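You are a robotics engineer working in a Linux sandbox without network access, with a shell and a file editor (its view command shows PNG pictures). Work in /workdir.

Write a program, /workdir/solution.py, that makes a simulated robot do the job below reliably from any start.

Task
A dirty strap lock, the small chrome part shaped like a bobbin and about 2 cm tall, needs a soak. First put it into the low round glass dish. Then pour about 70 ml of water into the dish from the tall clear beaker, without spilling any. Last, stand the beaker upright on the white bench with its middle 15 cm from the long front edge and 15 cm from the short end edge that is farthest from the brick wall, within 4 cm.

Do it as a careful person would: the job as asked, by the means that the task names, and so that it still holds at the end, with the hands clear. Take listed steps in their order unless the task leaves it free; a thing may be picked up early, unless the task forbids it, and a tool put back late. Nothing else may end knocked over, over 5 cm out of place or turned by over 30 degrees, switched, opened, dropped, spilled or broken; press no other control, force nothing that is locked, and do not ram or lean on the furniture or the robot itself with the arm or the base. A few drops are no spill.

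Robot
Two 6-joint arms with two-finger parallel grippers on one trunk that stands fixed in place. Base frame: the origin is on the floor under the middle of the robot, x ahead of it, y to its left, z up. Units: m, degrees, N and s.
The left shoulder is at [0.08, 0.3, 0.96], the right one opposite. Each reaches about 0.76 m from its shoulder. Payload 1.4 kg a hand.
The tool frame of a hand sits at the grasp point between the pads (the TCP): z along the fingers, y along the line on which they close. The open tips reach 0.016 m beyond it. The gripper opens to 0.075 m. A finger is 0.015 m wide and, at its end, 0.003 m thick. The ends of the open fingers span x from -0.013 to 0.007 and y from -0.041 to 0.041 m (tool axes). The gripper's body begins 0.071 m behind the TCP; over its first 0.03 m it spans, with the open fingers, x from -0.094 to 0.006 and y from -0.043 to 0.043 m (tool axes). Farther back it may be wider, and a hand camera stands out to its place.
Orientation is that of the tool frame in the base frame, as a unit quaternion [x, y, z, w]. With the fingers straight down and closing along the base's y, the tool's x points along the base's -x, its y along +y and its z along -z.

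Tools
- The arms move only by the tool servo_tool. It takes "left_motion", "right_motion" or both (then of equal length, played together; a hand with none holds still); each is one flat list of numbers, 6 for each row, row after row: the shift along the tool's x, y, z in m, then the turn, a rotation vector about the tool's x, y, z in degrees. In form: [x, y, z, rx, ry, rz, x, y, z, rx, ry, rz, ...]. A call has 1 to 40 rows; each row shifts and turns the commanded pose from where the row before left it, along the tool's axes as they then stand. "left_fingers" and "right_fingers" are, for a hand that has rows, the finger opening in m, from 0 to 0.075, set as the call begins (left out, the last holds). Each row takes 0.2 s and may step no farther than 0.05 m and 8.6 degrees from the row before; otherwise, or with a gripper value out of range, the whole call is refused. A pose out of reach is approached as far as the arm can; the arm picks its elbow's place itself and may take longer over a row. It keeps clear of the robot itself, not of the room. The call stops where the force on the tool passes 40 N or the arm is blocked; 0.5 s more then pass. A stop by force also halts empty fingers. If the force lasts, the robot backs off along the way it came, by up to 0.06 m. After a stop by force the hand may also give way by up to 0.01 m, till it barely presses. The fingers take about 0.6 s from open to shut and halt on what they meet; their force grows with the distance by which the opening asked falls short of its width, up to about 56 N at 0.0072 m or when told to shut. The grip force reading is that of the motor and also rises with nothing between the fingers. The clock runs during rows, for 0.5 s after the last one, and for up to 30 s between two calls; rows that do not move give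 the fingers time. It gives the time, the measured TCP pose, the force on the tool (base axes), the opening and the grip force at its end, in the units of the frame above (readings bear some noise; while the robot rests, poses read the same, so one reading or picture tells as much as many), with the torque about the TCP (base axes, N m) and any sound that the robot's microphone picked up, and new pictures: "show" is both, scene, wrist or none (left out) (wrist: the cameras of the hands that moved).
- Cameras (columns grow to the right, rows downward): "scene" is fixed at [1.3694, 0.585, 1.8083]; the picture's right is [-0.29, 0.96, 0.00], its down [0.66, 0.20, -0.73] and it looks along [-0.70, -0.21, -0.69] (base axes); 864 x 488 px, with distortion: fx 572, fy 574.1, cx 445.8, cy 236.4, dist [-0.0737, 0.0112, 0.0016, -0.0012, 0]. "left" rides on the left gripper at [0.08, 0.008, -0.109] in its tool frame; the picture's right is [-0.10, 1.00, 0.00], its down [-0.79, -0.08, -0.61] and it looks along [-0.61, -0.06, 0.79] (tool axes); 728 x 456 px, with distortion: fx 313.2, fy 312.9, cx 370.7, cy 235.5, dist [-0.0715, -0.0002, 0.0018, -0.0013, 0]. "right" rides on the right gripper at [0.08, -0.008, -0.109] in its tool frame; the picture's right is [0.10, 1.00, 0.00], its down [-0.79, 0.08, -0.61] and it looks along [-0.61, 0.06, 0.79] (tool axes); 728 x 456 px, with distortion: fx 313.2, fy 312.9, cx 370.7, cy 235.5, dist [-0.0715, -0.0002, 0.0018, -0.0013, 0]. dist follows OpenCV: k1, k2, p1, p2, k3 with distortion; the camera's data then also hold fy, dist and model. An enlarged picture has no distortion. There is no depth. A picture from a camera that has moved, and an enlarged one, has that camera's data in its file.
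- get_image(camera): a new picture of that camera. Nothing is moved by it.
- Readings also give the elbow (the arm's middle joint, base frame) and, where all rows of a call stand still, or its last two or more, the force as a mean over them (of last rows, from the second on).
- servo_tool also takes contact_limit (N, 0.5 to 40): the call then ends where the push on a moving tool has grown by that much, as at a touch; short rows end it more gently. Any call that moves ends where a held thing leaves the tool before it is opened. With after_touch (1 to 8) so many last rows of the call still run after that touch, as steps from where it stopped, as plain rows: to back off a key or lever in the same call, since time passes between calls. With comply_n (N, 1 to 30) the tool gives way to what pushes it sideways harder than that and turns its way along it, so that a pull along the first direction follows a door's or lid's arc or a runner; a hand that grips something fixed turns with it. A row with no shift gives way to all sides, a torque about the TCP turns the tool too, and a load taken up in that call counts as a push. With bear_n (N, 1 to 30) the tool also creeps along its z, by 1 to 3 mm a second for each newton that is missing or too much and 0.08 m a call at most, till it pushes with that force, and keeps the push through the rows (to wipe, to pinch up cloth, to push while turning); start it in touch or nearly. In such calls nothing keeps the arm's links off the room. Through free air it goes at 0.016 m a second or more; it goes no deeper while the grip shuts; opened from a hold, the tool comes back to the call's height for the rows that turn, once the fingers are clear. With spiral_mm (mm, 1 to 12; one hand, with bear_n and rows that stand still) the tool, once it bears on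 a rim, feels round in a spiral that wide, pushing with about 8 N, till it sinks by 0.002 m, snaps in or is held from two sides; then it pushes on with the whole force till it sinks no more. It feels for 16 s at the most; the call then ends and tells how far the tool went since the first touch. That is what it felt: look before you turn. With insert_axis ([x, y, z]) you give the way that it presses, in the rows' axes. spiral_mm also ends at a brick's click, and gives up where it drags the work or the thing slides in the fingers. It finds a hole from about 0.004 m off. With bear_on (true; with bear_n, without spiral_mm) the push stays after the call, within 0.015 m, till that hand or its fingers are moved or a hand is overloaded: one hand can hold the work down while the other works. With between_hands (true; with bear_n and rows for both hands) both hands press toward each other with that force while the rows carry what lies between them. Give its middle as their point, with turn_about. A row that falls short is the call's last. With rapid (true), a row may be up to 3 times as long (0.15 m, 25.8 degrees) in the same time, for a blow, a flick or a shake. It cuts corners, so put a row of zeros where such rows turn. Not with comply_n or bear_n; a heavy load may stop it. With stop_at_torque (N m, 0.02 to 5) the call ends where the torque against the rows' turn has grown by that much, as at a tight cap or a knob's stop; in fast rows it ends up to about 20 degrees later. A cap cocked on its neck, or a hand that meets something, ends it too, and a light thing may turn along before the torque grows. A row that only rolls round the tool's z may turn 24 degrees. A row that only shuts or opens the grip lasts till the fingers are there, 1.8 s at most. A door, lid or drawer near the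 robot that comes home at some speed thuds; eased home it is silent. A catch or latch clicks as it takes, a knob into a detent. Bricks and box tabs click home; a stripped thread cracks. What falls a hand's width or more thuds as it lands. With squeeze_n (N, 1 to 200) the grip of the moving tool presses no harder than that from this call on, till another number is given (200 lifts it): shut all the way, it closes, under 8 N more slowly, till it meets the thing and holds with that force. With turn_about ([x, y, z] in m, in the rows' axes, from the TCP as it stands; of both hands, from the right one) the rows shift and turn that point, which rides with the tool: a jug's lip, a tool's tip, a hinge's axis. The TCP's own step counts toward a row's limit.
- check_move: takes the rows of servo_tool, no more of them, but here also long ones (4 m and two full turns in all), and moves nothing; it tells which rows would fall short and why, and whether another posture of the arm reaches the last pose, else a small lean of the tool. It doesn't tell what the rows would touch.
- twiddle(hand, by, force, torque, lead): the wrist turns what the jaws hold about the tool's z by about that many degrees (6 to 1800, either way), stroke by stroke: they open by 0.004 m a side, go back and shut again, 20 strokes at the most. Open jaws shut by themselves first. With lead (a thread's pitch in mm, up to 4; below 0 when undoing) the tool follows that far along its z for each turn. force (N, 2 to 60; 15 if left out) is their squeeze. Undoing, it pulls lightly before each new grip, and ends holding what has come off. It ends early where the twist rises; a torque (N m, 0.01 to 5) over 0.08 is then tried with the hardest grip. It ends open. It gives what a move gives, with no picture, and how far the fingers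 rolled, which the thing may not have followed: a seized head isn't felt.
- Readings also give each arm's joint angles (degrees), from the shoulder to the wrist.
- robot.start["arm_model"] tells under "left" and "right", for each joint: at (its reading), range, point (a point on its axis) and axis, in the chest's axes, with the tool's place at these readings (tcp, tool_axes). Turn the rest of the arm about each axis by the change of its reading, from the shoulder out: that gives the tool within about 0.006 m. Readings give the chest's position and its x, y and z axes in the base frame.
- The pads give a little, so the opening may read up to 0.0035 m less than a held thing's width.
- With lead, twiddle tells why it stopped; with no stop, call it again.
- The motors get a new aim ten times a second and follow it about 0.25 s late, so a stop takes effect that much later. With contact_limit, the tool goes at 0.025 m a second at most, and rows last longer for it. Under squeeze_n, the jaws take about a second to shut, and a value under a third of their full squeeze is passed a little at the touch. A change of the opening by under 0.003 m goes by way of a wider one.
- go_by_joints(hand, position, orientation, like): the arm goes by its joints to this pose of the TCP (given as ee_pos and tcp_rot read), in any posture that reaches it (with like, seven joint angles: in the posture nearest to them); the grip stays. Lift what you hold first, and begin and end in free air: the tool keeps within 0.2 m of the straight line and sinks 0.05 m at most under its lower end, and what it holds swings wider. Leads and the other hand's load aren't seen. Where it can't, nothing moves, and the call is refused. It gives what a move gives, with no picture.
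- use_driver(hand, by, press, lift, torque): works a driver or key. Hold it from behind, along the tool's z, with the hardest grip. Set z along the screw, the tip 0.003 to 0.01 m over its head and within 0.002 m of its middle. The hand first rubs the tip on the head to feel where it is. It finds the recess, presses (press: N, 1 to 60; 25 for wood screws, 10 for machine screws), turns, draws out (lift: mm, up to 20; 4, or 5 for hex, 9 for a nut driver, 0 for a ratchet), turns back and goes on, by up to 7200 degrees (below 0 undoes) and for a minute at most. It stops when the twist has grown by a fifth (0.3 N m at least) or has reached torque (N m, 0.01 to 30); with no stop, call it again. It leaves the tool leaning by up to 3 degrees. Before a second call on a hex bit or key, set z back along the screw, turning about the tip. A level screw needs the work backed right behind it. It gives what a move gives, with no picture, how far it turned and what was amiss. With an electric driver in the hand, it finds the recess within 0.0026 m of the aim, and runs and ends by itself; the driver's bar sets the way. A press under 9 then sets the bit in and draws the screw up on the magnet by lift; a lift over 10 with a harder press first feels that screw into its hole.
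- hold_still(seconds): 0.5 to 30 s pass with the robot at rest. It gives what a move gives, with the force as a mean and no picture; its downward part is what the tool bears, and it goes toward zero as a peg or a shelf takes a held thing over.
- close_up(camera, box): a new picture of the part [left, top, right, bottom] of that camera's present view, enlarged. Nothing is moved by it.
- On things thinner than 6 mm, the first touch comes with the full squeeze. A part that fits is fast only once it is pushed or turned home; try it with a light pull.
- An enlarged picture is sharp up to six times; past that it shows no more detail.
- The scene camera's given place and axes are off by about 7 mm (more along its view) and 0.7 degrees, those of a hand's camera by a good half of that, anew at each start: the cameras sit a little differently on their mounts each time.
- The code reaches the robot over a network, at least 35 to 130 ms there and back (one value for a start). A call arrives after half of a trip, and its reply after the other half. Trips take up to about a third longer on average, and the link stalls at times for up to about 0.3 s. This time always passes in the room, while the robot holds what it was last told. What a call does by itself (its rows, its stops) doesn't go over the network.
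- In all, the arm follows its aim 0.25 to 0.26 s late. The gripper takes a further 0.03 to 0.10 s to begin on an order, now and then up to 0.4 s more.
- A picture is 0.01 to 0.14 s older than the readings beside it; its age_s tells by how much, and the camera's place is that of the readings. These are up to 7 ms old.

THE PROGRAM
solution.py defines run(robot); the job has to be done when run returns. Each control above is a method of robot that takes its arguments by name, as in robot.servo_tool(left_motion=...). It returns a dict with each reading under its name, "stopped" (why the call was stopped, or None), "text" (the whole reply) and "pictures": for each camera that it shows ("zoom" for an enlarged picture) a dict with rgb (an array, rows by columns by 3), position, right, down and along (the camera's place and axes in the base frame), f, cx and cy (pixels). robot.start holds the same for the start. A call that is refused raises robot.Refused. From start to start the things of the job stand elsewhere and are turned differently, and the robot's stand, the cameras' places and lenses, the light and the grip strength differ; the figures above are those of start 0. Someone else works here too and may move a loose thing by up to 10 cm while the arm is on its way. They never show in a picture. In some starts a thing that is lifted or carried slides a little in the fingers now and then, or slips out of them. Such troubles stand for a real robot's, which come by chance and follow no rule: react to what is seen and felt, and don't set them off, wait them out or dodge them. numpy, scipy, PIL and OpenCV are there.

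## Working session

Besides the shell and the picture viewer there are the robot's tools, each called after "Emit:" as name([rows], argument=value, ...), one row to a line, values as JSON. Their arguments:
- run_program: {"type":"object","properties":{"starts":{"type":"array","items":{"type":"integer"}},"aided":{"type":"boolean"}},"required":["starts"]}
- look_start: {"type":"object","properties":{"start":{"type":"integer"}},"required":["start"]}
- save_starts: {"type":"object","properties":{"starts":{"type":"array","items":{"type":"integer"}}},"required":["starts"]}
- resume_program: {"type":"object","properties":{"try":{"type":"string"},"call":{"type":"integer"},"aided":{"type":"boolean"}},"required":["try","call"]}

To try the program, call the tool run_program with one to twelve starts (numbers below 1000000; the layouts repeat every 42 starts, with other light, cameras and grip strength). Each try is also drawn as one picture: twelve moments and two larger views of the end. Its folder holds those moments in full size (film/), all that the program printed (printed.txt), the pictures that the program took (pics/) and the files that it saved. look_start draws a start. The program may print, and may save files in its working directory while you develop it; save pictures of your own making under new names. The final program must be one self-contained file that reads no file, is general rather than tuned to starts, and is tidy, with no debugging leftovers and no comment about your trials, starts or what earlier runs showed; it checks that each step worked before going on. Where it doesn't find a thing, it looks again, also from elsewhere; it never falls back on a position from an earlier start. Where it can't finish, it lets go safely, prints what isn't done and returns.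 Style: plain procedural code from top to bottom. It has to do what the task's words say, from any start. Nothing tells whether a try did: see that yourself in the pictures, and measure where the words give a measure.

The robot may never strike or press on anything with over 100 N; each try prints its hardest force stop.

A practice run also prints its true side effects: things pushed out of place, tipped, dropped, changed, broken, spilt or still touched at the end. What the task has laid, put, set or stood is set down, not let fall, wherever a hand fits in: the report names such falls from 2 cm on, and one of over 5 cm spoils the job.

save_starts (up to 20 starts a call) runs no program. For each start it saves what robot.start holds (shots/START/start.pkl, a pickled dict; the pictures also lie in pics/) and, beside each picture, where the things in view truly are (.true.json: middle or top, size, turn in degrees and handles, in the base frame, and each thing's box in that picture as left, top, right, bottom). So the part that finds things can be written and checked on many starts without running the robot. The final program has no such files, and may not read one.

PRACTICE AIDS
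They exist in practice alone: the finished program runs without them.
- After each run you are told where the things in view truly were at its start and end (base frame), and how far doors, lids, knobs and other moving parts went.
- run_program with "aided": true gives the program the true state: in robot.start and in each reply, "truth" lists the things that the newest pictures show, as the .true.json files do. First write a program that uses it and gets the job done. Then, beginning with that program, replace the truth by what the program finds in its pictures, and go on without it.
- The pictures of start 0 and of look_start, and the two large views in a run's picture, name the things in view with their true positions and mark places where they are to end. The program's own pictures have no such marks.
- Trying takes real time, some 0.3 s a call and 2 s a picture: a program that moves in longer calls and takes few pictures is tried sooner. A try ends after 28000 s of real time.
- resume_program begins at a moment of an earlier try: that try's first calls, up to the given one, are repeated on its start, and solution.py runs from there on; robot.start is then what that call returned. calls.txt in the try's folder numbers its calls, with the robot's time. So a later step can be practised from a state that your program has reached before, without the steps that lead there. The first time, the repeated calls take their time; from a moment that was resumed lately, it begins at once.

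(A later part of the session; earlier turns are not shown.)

Emit:
run_program(starts=[218,246,260,259,265,266,267,269,271,275,286,293])

```text
start 218: the program ran to its end; ended at 315 s after 251 calls; force stops 0; side effects: none; picture: runs/037_start218/film.png
truly, at the start (base frame, m): chrome strap lock middle [0.61, 0.125, 0.952], turned -50.0 degrees; glass cleaning dish middle [0.697, -0.046, 0.958], turned -135.0 degrees; beaker of water middle [0.678, 0.242, 0.995], turned -170.0 degrees; bench front strip top [0.615, 0.18, 0.94], turned 0.0 degrees
truly, at the end (base frame, m): chrome strap lock middle [0.712, -0.039, 0.956], turned -72.0 degrees; glass cleaning dish middle [0.697, -0.046, 0.958], turned -135.0 degrees; beaker of water middle [0.632, -0.289, 0.995], turned 132.0 degrees; bench front strip top [0.615, 0.18, 0.94], turned 0.0 degrees
truly, parts that move: tuner input socket turns from 0 (shut) to 360 (open) degrees: 0 at the start, 0 to 0 on the way, 0 at the end; tuner power key slides from 0 (shut) to 2 (open) mm: -0 at the start, -0 to -0 on the way, -0 at the end; amplifier volume knob turns from 0 (shut) to 300 (open) degrees: 0 at the start, 0 to 0 on the way, 0 at the end; amplifier gain knob turns from 0 (shut) to 300 (open) degrees: 150 at the start, 150 to 150 on the way, 150 at the end; amplifier power key slides from 0 (shut) to 2 (open) mm: -0 at the start, -0 to -0 on the way, -0 at the end
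The beaker holds 180 ml
79 ml have been poured
Done
end beaker 104.0; end dish 82.5; t 313.8 cpu 45

start 246: the program ran to its end; ended at 249 s after 212 calls; force stops 0; side effects: none; picture: runs/037_start246/film.png
truly, at the start (base frame, m): chrome strap lock middle [0.586, 0.076, 0.952], turned 94.0 degrees; glass cleaning dish middle [0.625, -0.131, 0.958], turned 46.0 degrees; beaker of water middle [0.711, 0.161, 0.995], turned 78.0 degrees; bench front strip top [0.615, 0.18, 0.94], turned 0.0 degrees
truly, at the end (base frame, m): chrome strap lock middle [0.638, -0.131, 0.956], turned 76.0 degrees; glass cleaning dish middle [0.625, -0.131, 0.958], turned 46.0 degrees; beaker of water middle [0.632, -0.267, 0.995], turned 29.0 degrees; bench front strip top [0.615, 0.18, 0.94], turned 0.0 degrees
truly, parts that move: amplifier power key slides from 0 (shut) to 2 (open) mm: -0 at the start, -0 to -0 on the way, -0 at the end; amplifier gain knob turns from 0 (shut) to 300 (open) degrees: 150 at the start, 150 to 150 on the way, 150 at the end
The beaker holds 180 ml
68 ml have been poured
Done
end beaker 116.5; end dish 70.0; t 248.0 cpu 42

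start 260: the program ran to its end; ended at 338 s after 267 calls; force stops 0; side effects: none; picture: runs/037_start260/film.png
truly, at the start (base frame, m): chrome strap lock middle [0.61, 0.125, 0.952], turned -50.0 degrees; glass cleaning dish middle [0.697, -0.046, 0.958], turned -135.0 degrees; beaker of water middle [0.678, 0.242, 0.995], turned -170.0 degrees; bench front strip top [0.615, 0.18, 0.94], turned 0.0 degrees
truly, at the end (base frame, m): chrome strap lock middle [0.712, -0.032, 0.952], turned -35.0 degrees; glass cleaning dish middle [0.697, -0.046, 0.958], turned -135.0 degrees; beaker of water middle [0.627, -0.271, 0.995], turned 135.0 degrees; bench front strip top [0.615, 0.18, 0.94], turned 0.0 degrees
truly, parts that move: tuner input socket turns from 0 (shut) to 360 (open) degrees: 0 at the start, 0 to 0 on the way, 0 at the end; tuner power key slides from 0 (shut) to 2 (open) mm: -0 at the start, -0 to -0 on the way, -0 at the end; amplifier volume knob turns from 0 (shut) to 300 (open) degrees: 0 at the start, 0 to 0 on the way, 0 at the end; amplifier gain knob turns from 0 (shut) to 300 (open) degrees: 150 at the start, 150 to 150 on the way, 150 at the end; amplifier power key slides from 0 (shut) to 2 (open) mm: -0 at the start, -0 to -0 on the way, -0 at the end
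The beaker holds 180 ml
73 ml have been poured
Done
end beaker 111.5; end dish 78.0; t 336.8 cpu 50

start 259: the program ran to its end; ended at 232 s after 200 calls; force stops 0; side effects: none; picture: runs/037_start259/film.png
truly, at the start (base frame, m): chrome strap lock middle [0.655, 0.128, 0.952], turned 154.0 degrees; glass cleaning dish middle [0.598, 0.03, 0.958], turned -26.0 degrees; beaker of water middle [0.519, 0.169, 0.995], turned -130.0 degrees; bench front strip top [0.565, 0.28, 0.94], turned 0.0 degrees
truly, at the end (base frame, m): chrome strap lock middle [0.582, 0.036, 0.952], turned 67.0 degrees; glass cleaning dish middle [0.597, 0.032, 0.958], turned -25.0 degrees; beaker of water middle [0.585, -0.163, 0.995], turned -161.0 degrees; bench front strip top [0.565, 0.28, 0.94], turned 0.0 degrees
The beaker holds 182 ml
68 ml have been poured
Done
end beaker 120.0; end dish 71.0; t 231.0 cpu 40

start 265: the program ran to its end; ended at 310 s after 243 calls; force stops 0; side effects: none; picture: runs/037_start265/film.png
truly, at the start (base frame, m): chrome strap lock middle [0.492, 0.062, 0.952], turned -96.0 degrees; glass cleaning dish middle [0.553, -0.025, 0.958], turned 20.0 degrees; beaker of water middle [0.58, 0.156, 0.995], turned 170.0 degrees; bench front strip top [0.565, 0.23, 0.94], turned 0.0 degrees; dusting brush middle [0.72, -0.18, 0.948], turned 90.0 degrees
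truly, at the end (base frame, m): chrome strap lock middle [0.553, -0.025, 0.956], turned -105.0 degrees; glass cleaning dish middle [0.553, -0.025, 0.958], turned 20.0 degrees; beaker of water middle [0.578, -0.217, 0.995], turned 137.0 degrees; bench front strip top [0.565, 0.23, 0.94], turned 0.0 degrees
The beaker holds 182 ml
Looking again: the beaker has slid in the fingers
72 ml have been poured
Done
end beaker 111.5; end dish 73.0; t 308.5 cpu 49

start 266: the program ran to its end; ended at 276 s after 247 calls; force stops 0; side effects: none; picture: runs/037_start266/film.png
truly, at the start (base frame, m): chrome strap lock middle [0.515, -0.017, 0.952], turned -110.0 degrees; glass cleaning dish middle [0.599, -0.109, 0.958], turned -113.0 degrees; beaker of water middle [0.626, 0.296, 0.995], turned -156.0 degrees; bench front strip top [0.565, 0.23, 0.94], turned 0.0 degrees; dusting brush middle [0.72, -0.18, 0.948], turned 90.0 degrees
truly, at the end (base frame, m): chrome strap lock middle [0.606, -0.109, 0.956], turned -123.0 degrees; glass cleaning dish middle [0.599, -0.109, 0.958], turned -113.0 degrees; beaker of water middle [0.588, -0.218, 0.995], turned 154.0 degrees; bench front strip top [0.565, 0.23, 0.94], turned 0.0 degrees
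truly, parts that move: tuner input socket turns from 0 (shut) to 360 (open) degrees: 0 at the start, 0 to 0 on the way, 0 at the end; tuner power key slides from 0 (shut) to 2 (open) mm: -0 at the start, -0 to -0 on the way, -0 at the end; amplifier volume knob turns from 0 (shut) to 300 (open) degrees: 0 at the start, 0 to 0 on the way, 0 at the end; amplifier gain knob turns from 0 (shut) to 300 (open) degrees: 150 at the start, 150 to 150 on the way, 150 at the end; amplifier power key slides from 0 (shut) to 2 (open) mm: -0 at the start, -0 to -0 on the way, -0 at the end
The beaker holds 182 ml
74 ml have been poured
Done
end beaker 112.5; end dish 76.0; t 275.2 cpu 50

start 267: the program ran to its end; ended at 363 s after 288 calls; force stops 0; side effects: none; picture: runs/037_start267/film.png
truly, at the start (base frame, m): chrome strap lock middle [0.668, 0.303, 0.952], turned 178.0 degrees; glass cleaning dish middle [0.554, 0.082, 0.958], turned -61.0 degrees; beaker of water middle [0.598, 0.341, 0.995], turned 98.0 degrees; bench front strip top [0.615, 0.38, 0.94], turned 0.0 degrees; open-ended spanner middle [0.815, -0.179, 0.941], turned 5.0 degrees
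truly, at the end (base frame, m): chrome strap lock middle [0.558, 0.079, 0.956], turned 115.0 degrees; glass cleaning dish middle [0.557, 0.081, 0.958], turned -61.0 degrees; beaker of water middle [0.629, -0.067, 0.995], turned 55.0 degrees; bench front strip top [0.615, 0.38, 0.94], turned 0.0 degrees
The beaker holds 182 ml
Looking again: the beaker has slid in the fingers
Looking again: the left hand doesn't see the strap lock where it was
Looking again: the beaker has slid in the fingers
71 ml have been poured
Done
end beaker 114.5; end dish 73.0; t 362.0 cpu 78

start 269: the program ran to its end; ended at 301 s after 225 calls; force stops 0; side effects: none; picture: runs/037_start269/film.png
truly, at the start (base frame, m): chrome strap lock middle [0.519, 0.218, 0.952], turned 50.0 degrees; glass cleaning dish middle [0.667, 0.138, 0.958], turned 45.0 degrees; beaker of water middle [0.597, 0.274, 0.995], turned -92.0 degrees; bench front strip top [0.615, 0.38, 0.94], turned 0.0 degrees; open-ended spanner middle [0.815, -0.179, 0.941], turned 5.0 degrees
truly, at the end (base frame, m): chrome strap lock middle [0.665, 0.138, 0.956], turned 32.0 degrees; glass cleaning dish middle [0.667, 0.138, 0.958], turned 45.0 degrees; beaker of water middle [0.64, -0.071, 0.995], turned -141.0 degrees; bench front strip top [0.615, 0.38, 0.94], turned 0.0 degrees
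The beaker holds 182 ml
Looking again: the beaker has slid in the fingers
68 ml have been poured
Done
end beaker 117.0; end dish 69.0; t 300.0 cpu 45

start 271: the program ran to its end; ended at 252 s after 213 calls; force stops 0; side effects: none; picture: runs/037_start271/film.png
truly, at the start (base frame, m): chrome strap lock middle [0.614, 0.107, 0.952], turned 142.0 degrees; glass cleaning dish middle [0.657, 0.209, 0.958], turned 64.0 degrees; beaker of water middle [0.597, 0.349, 0.995], turned -52.0 degrees; bench front strip top [0.615, 0.33, 0.94], turned 0.0 degrees
truly, at the end (base frame, m): chrome strap lock middle [0.663, 0.211, 0.956], turned 153.0 degrees; glass cleaning dish middle [0.657, 0.209, 0.958], turned 64.0 degrees; beaker of water middle [0.64, -0.12, 0.995], turned -101.0 degrees; bench front strip top [0.615, 0.33, 0.94], turned 0.0 degrees
The beaker holds 181 ml
70 ml have been poured
Done
end beaker 116.5; end dish 73.0; t 251.3 cpu 40

start 275: the program ran to its end; ended at 232 s after 201 calls; force stops 0; side effects: none; picture: runs/037_start275/film.png
truly, at the start (base frame, m): chrome strap lock middle [0.548, 0.157, 0.952], turned -145.0 degrees; glass cleaning dish middle [0.658, -0.036, 0.958], turned -16.0 degrees; beaker of water middle [0.632, 0.101, 0.995], turned -145.0 degrees; bench front strip top [0.615, 0.18, 0.94], turned 0.0 degrees
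truly, at the end (base frame, m): chrome strap lock middle [0.666, -0.042, 0.956], turned -134.0 degrees; glass cleaning dish middle [0.658, -0.036, 0.958], turned -16.0 degrees; beaker of water middle [0.633, -0.27, 0.995], turned -177.0 degrees; bench front strip top [0.615, 0.18, 0.94], turned 0.0 degrees
The beaker holds 181 ml
72 ml have been poured
Done
end beaker 113.5; end dish 73.5; t 231.0 cpu 38

start 286: the program ran to its end; ended at 340 s after 279 calls; force stops 0; side effects: none; picture: runs/037_start286/film.png
truly, at the start (base frame, m): chrome strap lock middle [0.564, 0.113, 0.952], turned 44.0 degrees; glass cleaning dish middle [0.564, -0.046, 0.958], turned 135.0 degrees; beaker of water middle [0.702, 0.027, 0.995], turned 8.0 degrees; bench front strip top [0.615, 0.18, 0.94], turned 0.0 degrees
truly, at the end (base frame, m): chrome strap lock middle [0.563, -0.051, 0.956], turned 26.0 degrees; glass cleaning dish middle [0.564, -0.046, 0.958], turned 135.0 degrees; beaker of water middle [0.636, -0.268, 0.995], turned -22.0 degrees; bench front strip top [0.615, 0.18, 0.94], turned 0.0 degrees
truly, parts that move: amplifier power key slides from 0 (shut) to 2 (open) mm: -0 at the start, -0 to -0 on the way, -0 at the end
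The beaker holds 182 ml
Looking again: the left hand doesn't see the strap lock where it was
Looking again: the beaker has slid in the fingers
70 ml have been poured
Done
end beaker 114.0; end dish 72.5; t 338.9 cpu 54

start 293: the program ran to its end; ended at 296 s after 243 calls; force stops 0; side effects: none; picture: runs/037_start293/film.png
truly, at the start (base frame, m): chrome strap lock middle [0.582, 0.206, 0.952], turned -122.0 degrees; glass cleaning dish middle [0.677, 0.221, 0.958], turned -97.0 degrees; beaker of water middle [0.636, 0.363, 0.995], turned 78.0 degrees; bench front strip top [0.615, 0.38, 0.94], turned 0.0 degrees; open-ended spanner middle [0.815, -0.179, 0.941], turned 5.0 degrees
truly, at the end (base frame, m): chrome strap lock middle [0.674, 0.223, 0.956], turned -111.0 degrees; glass cleaning dish middle [0.677, 0.221, 0.958], turned -97.0 degrees; beaker of water middle [0.639, -0.064, 0.995], turned 25.0 degrees; bench front strip top [0.615, 0.38, 0.94], turned 0.0 degrees
truly, parts that move: amplifier power key slides from 0 (shut) to 2 (open) mm: -0 at the start, -0 to -0 on the way, -0 at the end
The beaker holds 181 ml
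Looking again: the left hand doesn't see the strap lock where it was
Looking again: the left hand doesn't see the beaker where it was
74 ml have been poured
Done
end beaker 114.0; end dish 75.0; t 294.6 cpu 52
```

```bash
cd /workdir; cat build.sh; ls runs | tail -20; wc -l src/*.py
```

```text
#!/bin/sh
cd /workdir; if [ "$1" = final ]; then cat src/p*.py | grep -v '#D$' > solution.py; else cat src/p*.py > solution.py; fi; python -m pyflakes solution.py 2>/dev/null; python -c "import ast;ast.parse(open('/workdir/solution.py').read())"; wc -l solution.py
036_start221
036_start222
036_start230
036_start231
036_start232
036_start236
036_start243
036_start246
037_start218
037_start246
037_start259
037_start260
037_start265
037_start266
037_start267
037_start269
037_start271
037_start275
037_start286
037_start293
  230 src/p1_motion.py
  262 src/p2_vision.py
  245 src/p3_look.py
  220 src/p4_plan.py
  528 src/p5_task.py
   46 src/p6_debug.py
 1531 total
```

```bash
cd /workdir; ./build.sh final; sed -n 1,500p solution.py
```

```text
1466 solution.py
"""Put the strap lock into the dish, pour 70 ml of water on it, and stand the beaker at its place."""

import cv2
import numpy as np
from scipy import ndimage
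from scipy.spatial.transform import Rotation

WANTED_ML = 70
BEAKER_PLACE = np.array([0.15, 0.15, 0.0])  # from the bench's front edge and from its end edge


class Retry(Exception):
    """Something is not as expected: look again and plan anew."""


class GiveUp(Exception):
    """The job can't go on."""


# ---------------------------------------------------------------- geometry
# A pose is a 4 x 4 matrix, a path a stack of them. Lengths are in m, angles in degrees.

UP = np.array([0.0, 0.0, 1.0])
FLAT = np.array([1.0, 1.0, 0.0])


def length(v):
    return np.linalg.norm(v, axis=-1)


def unit(v):
    return v / np.maximum(length(v), 1e-12)[..., None]


def heading(azimuth):
    return np.array([np.cos(np.radians(azimuth)), np.sin(np.radians(azimuth)), 0.0])


def azimuth_of(v):
    return np.degrees(np.arctan2(v[..., 1], v[..., 0]))


def turn(vectors):
    return Rotation.from_rotvec(np.reshape(vectors, (-1, 3)), degrees=True).as_matrix().reshape(np.shape(vectors) + (3,))


def turn_between(a, b):
    return Rotation.from_matrix(b[:3, :3] @ a[:3, :3].T).as_rotvec(degrees=True)


def make_pose(place, axes):
    pose = np.zeros(np.broadcast_shapes(np.shape(place)[:-1], np.shape(axes)[:-2]) + (4, 4))
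    pose[..., :3, :3], pose[..., :3, 3], pose[..., 3, 3] = axes, place, 1
    return pose


def tool_axes(azimuth, pitch):
    """The fingers point toward the azimuth, by the pitch below level."""
    return Rotation.from_euler("ZY", [azimuth, 90 + pitch], degrees=True).as_matrix()


def shifted(pose, shift):
    return make_pose(pose[..., :3, 3] + shift, pose[..., :3, :3])


def backed(pose, back, up, dip=0):
    """A tool pose drawn back on the level, raised, and with its fingers dipped."""
    return shifted(pose, up * UP - back * unit(pose[..., :3, 2] * FLAT)) @ make_pose(np.zeros(3), turn([0, dip, 0]))


def apply(pose, points):
    if np.ndim(points) == 1:
        return pose[..., :3, :3] @ points + pose[..., :3, 3]
    return points @ np.swapaxes(pose[..., :3, :3], -1, -2) + pose[..., None, :3, 3]


def between(a, b, parts):
    parts = parts[:, None]
    return make_pose(a[:3, 3] + parts * (b - a)[:3, 3], turn(parts * turn_between(a, b)) @ a[:3, :3])


def straight(poses, step, swing):
    """A path along straight lines through the poses, without the first."""
    path = []
    for a, b in zip(poses[:-1], poses[1:]):
        count = int(max(length((b - a)[:3, 3]) / step, length(turn_between(a, b)) / swing)) + 1
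        path.append(between(a, b, np.arange(1, count + 1) / count))
    return np.concatenate(path)


def best_of(found, keep):
    return sorted(found, key=lambda one: -one[0])[:keep]


# ---------------------------------------------------------------- the arms

HANDS = ("left", "right")
SIDE = {"left": 1, "right": -1}
OTHER = {"left": "right", "right": "left"}
TURRET = {"left": np.array([0.06, 0.3, 0.96]), "right": np.array([0.06, -0.3, 0.96])}
SHOULDER, UPPER_ARM, FOREARM, WRIST, CRANK = 0.02, 0.264, 0.2522, 0.074, 13.77
WRIST_TO_TCP = np.array([0.044, 0.0, 0.166])
JOINT_MIN = np.array([-140, -86, CRANK, -86, -86, -109])
JOINT_MAX = np.array([140, 116, 173, 87.5, 86, 109])
STIFFNESS = np.radians([80, 80, 90, 12, 12, 12])  # N m a degree
FRICTION_LAG = np.array([0.25, 0.6, 0.6, 0.5, 0.35, 0.35])
WIDE_OPEN = 0.075


def arm_chain(hand, joints):
    """For rows of joint angles: the tool's poses, a point on each joint, and its axis."""
    q = np.radians(joints)
    out = np.stack([np.cos(q[:, 0]), np.sin(q[:, 0]), 0 * q[:, 0]], -1)
    across = np.cross(UP, out)
    leans = (q[:, 1], q[:, 1] + q[:, 2] - np.radians(CRANK), q[:, 1:4].sum(1))
    points = [TURRET[hand] + 0 * out, TURRET[hand] + SHOULDER * out]
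    for link, lean in zip((UPPER_ARM, FOREARM, WRIST), leans):
        points.append(points[-1] + link * (np.sin(lean)[:, None] * out + np.cos(lean)[:, None] * UP))
    wrist = Rotation.from_euler("ZYX", np.stack([q[:, 0], leans[2], q[:, 4]], -1)).as_matrix()
    axes = wrist @ turn(joints[:, 5:] * UP)
    spins = [UP + 0 * out, across, across, across, wrist[:, :, 0], wrist[:, :, 2]]
    poses = make_pose(points[-1] + axes @ WRIST_TO_TCP, axes)
    return poses, np.stack(points + points[-1:], 1), np.stack(spins, 1)


def joints_for(hand, poses):
    """Joint angles for poses, and by how much the stretched arm falls short of each."""
    w = apply(poses, -WRIST_TO_TCP) - TURRET[hand]
    out = unit(w * FLAT)
    across = np.einsum("...i,...ij->...j", np.cross(UP, out), poses[..., :3, :3])
    lean = np.arctan2((out * poses[..., :3, 2]).sum(-1), poses[..., 2, 2]) % (2 * np.pi)
    r = length(w * FLAT) - SHOULDER - WRIST * np.sin(lean)
    h = w[..., 2] - WRIST * np.cos(lean)
    bend = np.arccos(np.clip((r * r + h * h - UPPER_ARM ** 2 - FOREARM ** 2) / (2 * UPPER_ARM * FOREARM), -1, 0.99))
    shoulder = np.arctan2(r, h) - np.arctan2(FOREARM * np.sin(bend), UPPER_ARM + FOREARM * np.cos(bend))
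    elbow = bend + np.radians(CRANK)
    joints = np.stack([np.arctan2(w[..., 1], w[..., 0]), shoulder, elbow, lean - shoulder - elbow,
                       -np.arcsin(np.clip(across[..., 2], -1, 1)), np.arctan2(across[..., 0], across[..., 1])], -1)
    return np.degrees(joints), np.hypot(r, h) - UPPER_ARM - FOREARM


def take_readings(arm, reply):
    hand = arm["hand"]
    a = reply[hand + "_joint angles"]
    mirror = -SIDE[hand]
    arm["joints"] = np.array([mirror * a[0], a[1], a[3], a[4], mirror * (a[5] - 90), mirror * a[6]])
    arm["read"] = make_pose(reply[hand + "_ee_pos"], Rotation.from_quat(reply[hand + "_tcp_rot"]).as_matrix())
    arm["gap"] = reply[hand + "_finger_gap"]


def new_arm(robot, hand):
    """aim is the pose that the hand is to read, command what the motors were told so as to get there.
    shift and twist are how the readings differ from the scene camera's frame, in which all plans are made."""
    arm = {"robot": robot, "hand": hand, "held": None, "load": 0.0, "drift": np.zeros(6), "trim": np.zeros(6),
           "shift": np.zeros(3), "twist": np.eye(3), "bearings": {}, "way out": []}
    take_readings(arm, robot.start)
    arm["aim"] = arm["command"] = arm["read"]
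    return arm


def as_read(arm, poses):
    return make_pose(poses[..., :3, 3] + arm["shift"], poses[..., :3, :3] @ arm["twist"].T)


def where(arm, which="aim"):
    return make_pose(arm[which][:3, 3] - arm["shift"], arm[which][:3, :3] @ arm["twist"])


def spare_reach(arm, poses):
    return -joints_for(arm["hand"], as_read(arm, poses))[1]


def send(arm, commands, **options):
    """Play commanded poses as rows."""
    path = np.concatenate([[arm["command"]], straight([arm["command"], *commands], 0.045, 8.0)])
    steps = np.linalg.inv(path[:-1]) @ path[1:]
    rows = np.hstack([steps[:, :3, 3], Rotation.from_matrix(steps[:, :3, :3]).as_rotvec(degrees=True)])
    for batch in np.array_split(rows, (len(rows) + 39) // 40):
        reply = arm["robot"].servo_tool(**{arm["hand"] + "_motion": batch.ravel().tolist()}, **options)
        take_readings(arm, reply)
        if not reply["stopped"] and "short by 0.0 m" in reply["text"]:  # the robot has dropped only a turn from its command
            path[-1, :3, :3] = arm["read"][:3, :3]
        elif reply["stopped"] or "out of reach" in reply["text"]:
            arm.update(aim=arm["read"], command=arm["read"], drift=np.zeros(6), trim=np.zeros(6))
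            raise Retry(f"the {arm['hand']} arm stopped short ({reply['stopped'] or 'out of reach'})")
    arm["command"] = path[-1]


def follow(arm, path, **options):
    """Follow a path, easing the elbow, and leading each joint by what friction and the load hold it back."""
    path = as_read(arm, np.reshape(path, (-1, 4, 4)))
    joints, short = joints_for(arm["hand"], np.concatenate([[arm["aim"]], path]))
    if short[1:].max() > 0.015:
        raise Retry("a move is out of reach")
    wanted = np.concatenate([np.linspace(a, b, int(abs(b[2] - a[2]) / (3 if arm["load"] else 8)) + 2)[1:]
                             for a, b in zip(joints[:-1], joints[1:])])
    poses, points, spins = arm_chain(arm["hand"], wanted)
    sag = arm["load"] * np.cross(spins, poses[:, None, :3, 3] - points)[..., 2] / STIFFNESS
    commands = []
    for q, give, change in zip(wanted, sag, np.diff(wanted, axis=0, prepend=joints[:1])):
        arm["drift"] = np.clip(arm["drift"] + change / 0.3, -1, 1)
        arm["trim"] = arm["trim"] * np.exp(-np.abs(change).max() / 25)
        commands.append(np.clip(q + give + FRICTION_LAG * arm["drift"] + arm["trim"], JOINT_MIN, JOINT_MAX))
    arm["aim"] = path[-1]
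    send(arm, arm_chain(arm["hand"], np.array(commands))[0], **options)


def move(arm, poses, step):
    """Go in straight lines through the poses, by a step a row."""
    follow(arm, straight([where(arm), *poses], step, 1 + 180 * step))


def learn_trim(arm, gain):
    error = joints_for(arm["hand"], arm["aim"])[0] - arm["joints"]
    arm["trim"] = np.clip(arm["trim"] + gain * error, -2.5, 2.5)


def settle(arm, tolerance=0.002):
    """Nudge the joints until the hand reads what was aimed at; a degree counts like 2 mm."""
    for _ in range(3):
        if max(length((arm["aim"] - arm["read"])[:3, 3]), 0.002 * length(turn_between(arm["aim"], arm["read"]))) < tolerance:
            break
        learn_trim(arm, 0.8)
        follow(arm, where(arm))


def set_fingers(arm, gap, **options):
    """Open or shut the fingers where they stand."""
    send(arm, [arm["command"]] * 6, **{arm["hand"] + "_fingers": gap}, **options)


# ---------------------------------------------------------------- the things
# All three are round.
# rings: height, radius, degrees that show on either side of the near point from above and from below, half thickness
# walls: height and radius at both ends; inside: the same for the inner wall
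# faint, fair, sure: the scores from which a sighting is worth heeding, bears out another, and counts by itself
# grips: the fingers' pitch, the TCP's height, how far it stays short of the axis; way: stops before a grip (back, up, dip)
# lift: how high it is carried; open, gaps: the fingers' opening before the grip and its range in it; weight, squeeze: in N
# The dish is never gripped: its grips and way are those of the hand that brings the strap lock.

BEAKER = {"name": "beaker", "height": 0.11, "radius": 0.036, "weight": 2.5, "lift": 0.018, "faint": 0.35, "fair": 0.44, "sure": 0.56,
          "rings": [(0.109, 0.0351, 180, 180, 0.0011), (0.109, 0.0351, 180, 180, -0.0011), (0.0003, 0.0317, 90, 90, 0)],
          "walls": [(0.002, 0.0327, 0.107, 0.0357)], "inside": (0.002, 0.0317, 0.11, 0.034),
          "grips": [(28, 0.064, 0.002), (34, 0.064, 0.002), (21, 0.075, 0.003), (14, 0.086, 0.004), (7, 0.096, 0.006)],
          "way": [(0.13, 0.065, 24), (0.07, 0.012, 3), (0.035, 0.003, 0)], "open": WIDE_OPEN, "gaps": (0.06, 0.0735), "squeeze": 40}
DISH = {"name": "dish", "height": 0.035, "radius": 0.04, "faint": 0.35, "fair": 0.48, "sure": 0.64,
        "rings": [(0.0344, 0.0389, 180, 180, 0.0012), (0.0344, 0.0389, 180, 180, -0.0012), (0.0003, 0.0347, 90, 90, 0)],
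        "walls": [(0.002, 0.0359, 0.032, 0.0397)], "inside": (0.006, 0.035, 0.035, 0.039),
        "grips": [(48, 0.027, -0.005), (41, 0.027, -0.004), (35, 0.031, 0.002), (28, 0.044, 0.014), (22, 0.058, 0.02)],
        "way": [(0.035, 0.06, 0)]}
LOCK = {"name": "strap lock", "height": 0.024, "radius": 0.009, "weight": 0.0, "lift": 0.012, "faint": 0.32, "fair": 0.41, "sure": 0.55,
        "rings": [(0.0003, 0.0087, 90, 180, 0), (0.0056, 0.0087, 135, 90, 0), (0.0074, 0.006, 90, 90, 0), (0.0233, 0.0051, 180, 90, 0)],
        "walls": [(0.0005, 0.009, 0.005, 0.009), (0.008, 0.006, 0.022, 0.006)],
        "grips": [(48, 0.0225, 0.006), (42, 0.0225, 0.006), (58, 0.023, 0.005), (36, 0.0235, 0.007)],
        "way": [(0.13, 0.11, 8), (0.045, 0.05, 0), (0.018, 0.022, 0)], "open": 0.04, "gaps": (0.006, 0.03), "squeeze": 25}
THINGS = (BEAKER, DISH, LOCK)
FALLEN_AXES = [-UP] + [unit(heading(azimuth) - 0.16 * UP) for azimuth in range(0, 360, 20)]
LYING_HEIGHT = 0.008  # of the strap lock's middle, when it lies on its side
BENCH_TOP, BENCH_THICKNESS = 0.94, 0.03


# ---------------------------------------------------------------- finding things in a picture

def project(picture, points):
    d = points - picture["position"]
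    depth = np.maximum(d @ picture["along"], 1e-3)
    x, y = d @ picture["right"] / depth, d @ picture["down"] / depth
    if "dist" in picture:
        k1, k2, p1, p2, _ = picture["dist"]
        r2 = np.minimum(x * x + y * y, 3.0)
        scale = 1 + k1 * r2 + k2 * r2 * r2
        x, y = (x * scale + 2 * p1 * x * y + p2 * (r2 + 2 * x * x),
                y * scale + 2 * p2 * x * y + p1 * (r2 + 2 * y * y))
    return np.stack([picture["cx"] + picture["f"] * x, picture["cy"] + picture.get("fy", picture["f"]) * y], -1)


def on_level(picture, point, height):
    """Where the line of sight through a point meets a level."""
    ray = point - picture["position"]
    return picture["position"] + ray * (height - picture["position"][2]) / ray[2]


def sample(image, pixels):
    """The image's values at the pixels, zero outside of it."""
    spots = pixels.astype(np.float32).reshape(-1, pixels.shape[-2], 2)
    return cv2.remap(image, spots, None, cv2.INTER_LINEAR).reshape(pixels.shape[:-1] + image.shape[2:])


def blurred(image, sigma):
    return cv2.GaussianBlur(image, (0, 0), sigma)


def edge_field(picture, sigma=1.0):
    """For each pixel its edge's strength (0 to 1) and direction, as a vector of twice the angle, and whether it shows."""
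    image = blurred(np.log(picture["rgb"].astype(np.float32) + 20), sigma)
    gx, gy = cv2.Sobel(image, -1, 1, 0, scale=1 / 8), cv2.Sobel(image, -1, 0, 1, scale=1 / 8)
    xx, yy, xy = (gx * gx).mean(2), (gy * gy).mean(2), (gx * gy).mean(2)
    slope = np.sqrt(xx + yy) + 1e-6
    full = slope * (slope + 0.004 + 3 * np.percentile(slope, 25))
    field = np.dstack([xx - yy, 2 * xy, full]) / full[..., None]
    if "hidden" in picture:
        field[picture["hidden"]] = 0
    return field.astype(np.float32)


def outline(thing, foot, axis, eye, count=200):
    """Points on the lines that a thing shows to an eye, and the way of the line at each."""
    height = (eye - foot) @ axis
    toward = eye - foot - height * axis
    away = max(np.linalg.norm(toward), 1e-6)
    near = toward / away
    side = np.cross(axis, near)
    rings = [(h, r, above if height > h else below, thickness) for h, r, above, below, thickness in thing["rings"]]
    spacing = (sum(2 * r * np.radians(arc) for _, r, arc, _ in rings)
               + sum(2 * (h1 - h0) for h0, _, h1, _ in thing["walls"])) / count
    points, ways = [], []
    for h, r, arc, thickness in rings:
        t = np.radians(np.linspace(-arc, arc, int(2 * r * np.radians(arc) / spacing)))[:, None]
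        ring = foot + h * axis + r * (np.cos(t) * near + np.sin(t) * side)
        ways.append(np.cos(t) * side - np.sin(t) * near)
        points.append(ring + thickness * unit(np.cross(ways[-1], ring - eye)))
    for h0, r0, h1, r1 in thing["walls"]:
        graze = np.clip((r0 + (r1 - r0) * (height - h0) / (h1 - h0)) / away, -1, 1)
        side_on = min(5 * (1 - graze ** 2) * away / np.hypot(away, height), 1)
        for sign in (-1, 1):
            out = graze * near + sign * np.sqrt(1 - graze ** 2) * side
            line = np.linspace(h0 * axis + r0 * out, h1 * axis + r1 * out, int(side_on * (h1 - h0) / spacing) + 2)
            points.append(foot + line)
            ways.append(unit(line[-1] - line[0]) + 0 * line)
    return np.concatenate(points), np.concatenate(ways)


def edge_keys(picture, points, ways):
    """What the edge field holds where lines run through the points in these ways."""
    u, v = np.moveaxis(unit(project(picture, points + 1e-4 * ways) - project(picture, points)), -1, 0)
    return np.stack([v * v - u * u, -2 * u * v], -1).astype(np.float32)


def agreement(field, pixels, keys):
    """How well the edges at those of the pixels that show match the keys."""
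    found = sample(field, pixels)
    return (found[..., :2] * keys).sum(-1).mean(-1) / np.maximum(found[..., 2].mean(-1), 0.5)


def pixels_a_metre(picture, point):
    return picture["f"] / max((point - picture["position"]) @ picture["along"], 1e-3)


def middle_of(thing, foot, axis):
    return foot + axis * thing["height"] / 2


def skin_of(thing):
    return np.array([thing["radius"] * heading(azimuth) + height * UP
                     for azimuth in range(0, 360, 30) for height in (0, thing["height"])])


def sweep(picture, field, thing, foot, axis, reach, stride):
    """Slide a thing's outline up to reach across the view. Gives the best two (score, foot, axis)."""
    points, ways = outline(thing, foot, axis, picture["position"], 80)
    pixels, keys = project(picture, points).astype(np.float32), edge_keys(picture, points, ways)
    scale = pixels_a_metre(picture, middle_of(thing, foot, axis))
    steps = np.arange(-int(reach * scale / stride), int(reach * scale / stride) + 1) * stride
    shifts = np.stack(np.meshgrid(steps, steps), -1).astype(np.float32)
    scores = np.array([agreement(field, pixels + row[:, None], keys) for row in shifts])
    peaks = np.argwhere(scores == ndimage.maximum_filter(scores, 7))
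    across = np.array([picture["right"], picture["down"]]) / scale
    return best_of([(scores[i, j], foot + shifts[i, j] @ across, axis)
                    for i, j in peaks[np.argsort(-scores[tuple(peaks.T)])[:2]]], 2)


def polish(picture, field, thing, foot, axis, spread, swing, doubt):
    """Better a pose by ever smaller trial moves, at first of spread (m) and swing (degrees)."""
    dice = np.random.default_rng(0)
    for size in np.geomspace(1, 0.12, 10):
        points, ways = outline(thing, foot, axis, picture["position"])
        pivot = points.mean(0)
        moves = dice.normal(size=(160, 7)) * (dice.random((160, 7)) < 0.6) * size
        moves[0] = 0
        pivots = pivot + spread * (moves[:, :3] + moves[:, 3:4] * (pivot - picture["position"]) / (2 * thing["radius"]))
        spins = turn(moves[:, 4:] * swing)
        trials = (points - pivot) @ np.swapaxes(spins, 1, 2) + pivots[:, None]
        feet, axes = spins @ (foot - pivot) + pivots, spins @ axis
        scores = agreement(field, project(picture, trials), edge_keys(picture, points, ways)) - doubt(feet, axes)
        foot, axis = feet[scores.argmax()], axes[scores.argmax()]
    return scores.max(), foot, axis


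def fit(picture, thing, middle, axes, reach, depth, lean):
    """Find a thing whose middle is up to reach across the view and depth along it from a guess,
    leaning up to lean from one of the axes. Gives (score, foot, axis)."""
    eye = picture["position"]
    distance, view, scale = np.linalg.norm(middle - eye), unit(middle - eye), pixels_a_metre(picture, middle)

    def doubt(feet, tried):
        off = np.linalg.norm(middle_of(thing, feet, tried) - eye, axis=-1) - distance
        leaning = np.degrees(np.arccos(np.clip(tried @ np.transpose(axes), -1, 1))).min(-1)
        return 0.02 * (off / depth) ** 2 + 0.02 * (leaning / lean) ** 2

    slack = max(1 / scale, 0.03 * thing["radius"], reach / 60)
    layers = round(depth / distance * max(thing["radius"], thing["height"] / 2) / (2 * slack))
    rolls = round(np.radians(lean) * thing["height"] / (4 * slack))
    field = edge_field(picture)
    rough = blurred(field, slack * scale)
    found = []
    for axis in [turn(view * lean * k / (rolls + 0.5)) @ a for a in axes for k in range(-rolls, rolls + 1)]:
        for layer in range(-layers, layers + 1):
            foot = middle + view * depth * layer / (layers + 0.5) - axis * thing["height"] / 2
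            found += sweep(picture, rough, thing, foot, axis, reach, 1.5 * slack * scale)
    for sigma, spread, keep in ((slack * scale / 2, slack, 6), (0.7, slack / 2, 3)):
        level = blurred(field, sigma)
        swing = min(lean / 3, np.degrees(spread / thing["radius"]))
        found = [polish(picture, level, thing, foot, axis, spread, swing, doubt) for _, foot, axis in best_of(found, keep)]
    return best_of(found, 1)[0]


def in_view(picture, points, margin=0):
    pixels = project(picture, points)
    return ((pixels >= margin) & (pixels < np.array(picture["rgb"].shape[1::-1]) - margin)).all(-1)


def apart(guesses, keep):
    """The best places, out of (score, place), that don't lie close together."""
    kept = []
    for _, place in best_of(guesses, len(guesses)):
        if len(kept) < keep and all(length(place - other) > 0.02 for other in kept):
            kept.append(place)
    return kept


def may_be_lock(picture, middle, axis):
    """No hand hides the place, and but for the strap lock's flat underside, its chrome is neither coloured nor dark."""
    pixels = project(picture, middle + (skin_of(LOCK) - skin_of(LOCK).mean(0)) / 2)
    colour = np.median(sample(picture["rgb"], pixels), 0)
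    pale = colour.max() > 50 and colour.min() > 0.58 * colour.max()
    return (pale or axis[2] < -0.5) and sample(np.uint8(~picture["hidden"]), pixels).all()


def may_be_dish(picture, middle):
    """The place is greener than the bench around it, as it is behind the dish's glass, and not in a loop of cable."""
    rings = np.array([0.75 * skin_of(DISH) * FLAT, 1.5 * skin_of(DISH) * FLAT - DISH["height"] / 2 * UP])
    colours = sample(picture["rgb"], project(picture, middle + rings)) + 5.0
    inside, around = np.median(colours[..., 1] / colours[..., 0], 1)
    return inside > 1.012 * around


def likely_places(picture, thing, cells):
    """Middles of what looks most like the thing around the given spots of the bench, as (score, middle)."""
    field, levels, found = edge_field(picture, 0.7), {}, []
    for cell in cells[in_view(picture, cells, -20)]:
        sigma = max(round(0.05 * thing["radius"] * pixels_a_metre(picture, cell)), 0.7)
        if sigma not in levels:
            levels[sigma] = blurred(field, sigma)
        found += sweep(picture, levels[sigma], thing, cell, UP, 0.055, 1.4 * sigma)
    height = BENCH_TOP + thing["height"] / 2
    found = [(score, on_level(picture, middle_of(thing, foot, UP), height)) for score, foot, _ in found]
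    return [(score, middle) for score, middle in found if thing is not LOCK or may_be_lock(picture, middle, UP)]


def find_corner(picture):
    """The bench's front corner that is away from the brick wall, as a pose with x into the bench
    and y along its front, and about the length (m) seen of the worse seen of the two edges."""
    rgb = blurred(picture["rgb"].astype(np.float32), 0.7)
    warmth = (rgb[..., 0] - rgb[..., 2]) / (rgb[..., 0] + 10)
    wood = np.clip((warmth - 0.3) / 0.15, 0, 1) * (rgb[..., 1] > 0.45 * rgb[..., 0])
    white = np.clip((0.45 - np.abs(warmth)) / 0.15, 0, 1) * np.clip((rgb.min(2) - 50) / 30, 0, 1)
    pivot = np.array([0.5, -0.3, BENCH_TOP])

    def borders(field, inward, along, spots):
        """For each offset of an edge and place of the corner, the length of bench border from there on."""
        lines = pivot + spots[:, None] * inward
        lines[(picture["position"] - lines) @ inward < 0, 2] -= BENCH_THICKNESS
        points = lines[:, None] + np.arange(spots[0], 0.65, spots[1] - spots[0])[:, None] * along
        outer, on, inner, inside = (project(picture, points + step * inward) for step in (-0.005, 0, 0.005, 0.04))
        line = (sample(field, on)[..., :2] * edge_keys(picture, points, along)).sum(-1)
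        floor = sample(wood, outer) * (1 - sample(wood, inner))
        votes = (0.6 * floor + line) * sample(white, inside) - sample(wood, inside) - 0.15 * in_view(picture, points)
        return np.cumsum(votes[:, ::-1], 1)[:, ::-1][:, :len(spots)] * (spots[1] - spots[0])

    yaw = 0
    for sigma, turns, spots in ((2.0, np.arange(-60, 61, 1.0), np.arange(-0.4, 0.4, 0.008)),
                                (1.0, np.arange(-1.5, 1.6, 0.25), np.arange(-0.03, 0.03, 0.002))):
        field, found = edge_field(picture, sigma), []
        for angle in yaw + turns:
            x, y = heading(angle), heading(angle + 90)
            front, end = borders(field, x, y, spots), borders(field, y, x, spots).T
            i, j = np.unravel_index((front + end).argmax(), front.shape)
            found.append((front[i, j] + end[i, j], angle, pivot + spots[i] * x + spots[j] * y, min(front[i, j], end[i, j])))
        _, yaw, pivot, seen = best_of(found, 1)[0]
    return make_pose(pivot, turn(yaw * UP)), seen


# ---------------------------------------------------------------- the hands' shapes and cameras
# In tool axes, with a finger's y counted outward from its pad. A ball is x, y, z and radius.

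FINGER_BALLS = np.array([[0.001, 0.002, 0.011, 0.004], [-0.001, 0.003, -0.005, 0.006], [-0.003, 0.006, -0.025, 0.009],
                         [-0.005, 0.011, -0.045, 0.012], [-0.006, 0.011, -0.062, 0.014], [-0.022, 0.003, -0.013, 0.007],
                         [-0.045, 0.006, -0.04, 0.01], [-0.085, 0.01, -0.065, 0.015], [-0.045, 0.008, -0.065, 0.018]])
BODY_BALLS = np.array([[-0.044, 0, -0.11, 0.045], [-0.044, 0, -0.17, 0.04], [-0.044, 0, -0.24, 0.045],
                       [-0.005, 0, -0.08, 0.014], [0.02, 0, -0.12, 0.012], [0.05, 0, -0.12, 0.012], [0.087, 0, -0.12, 0.018]])
```

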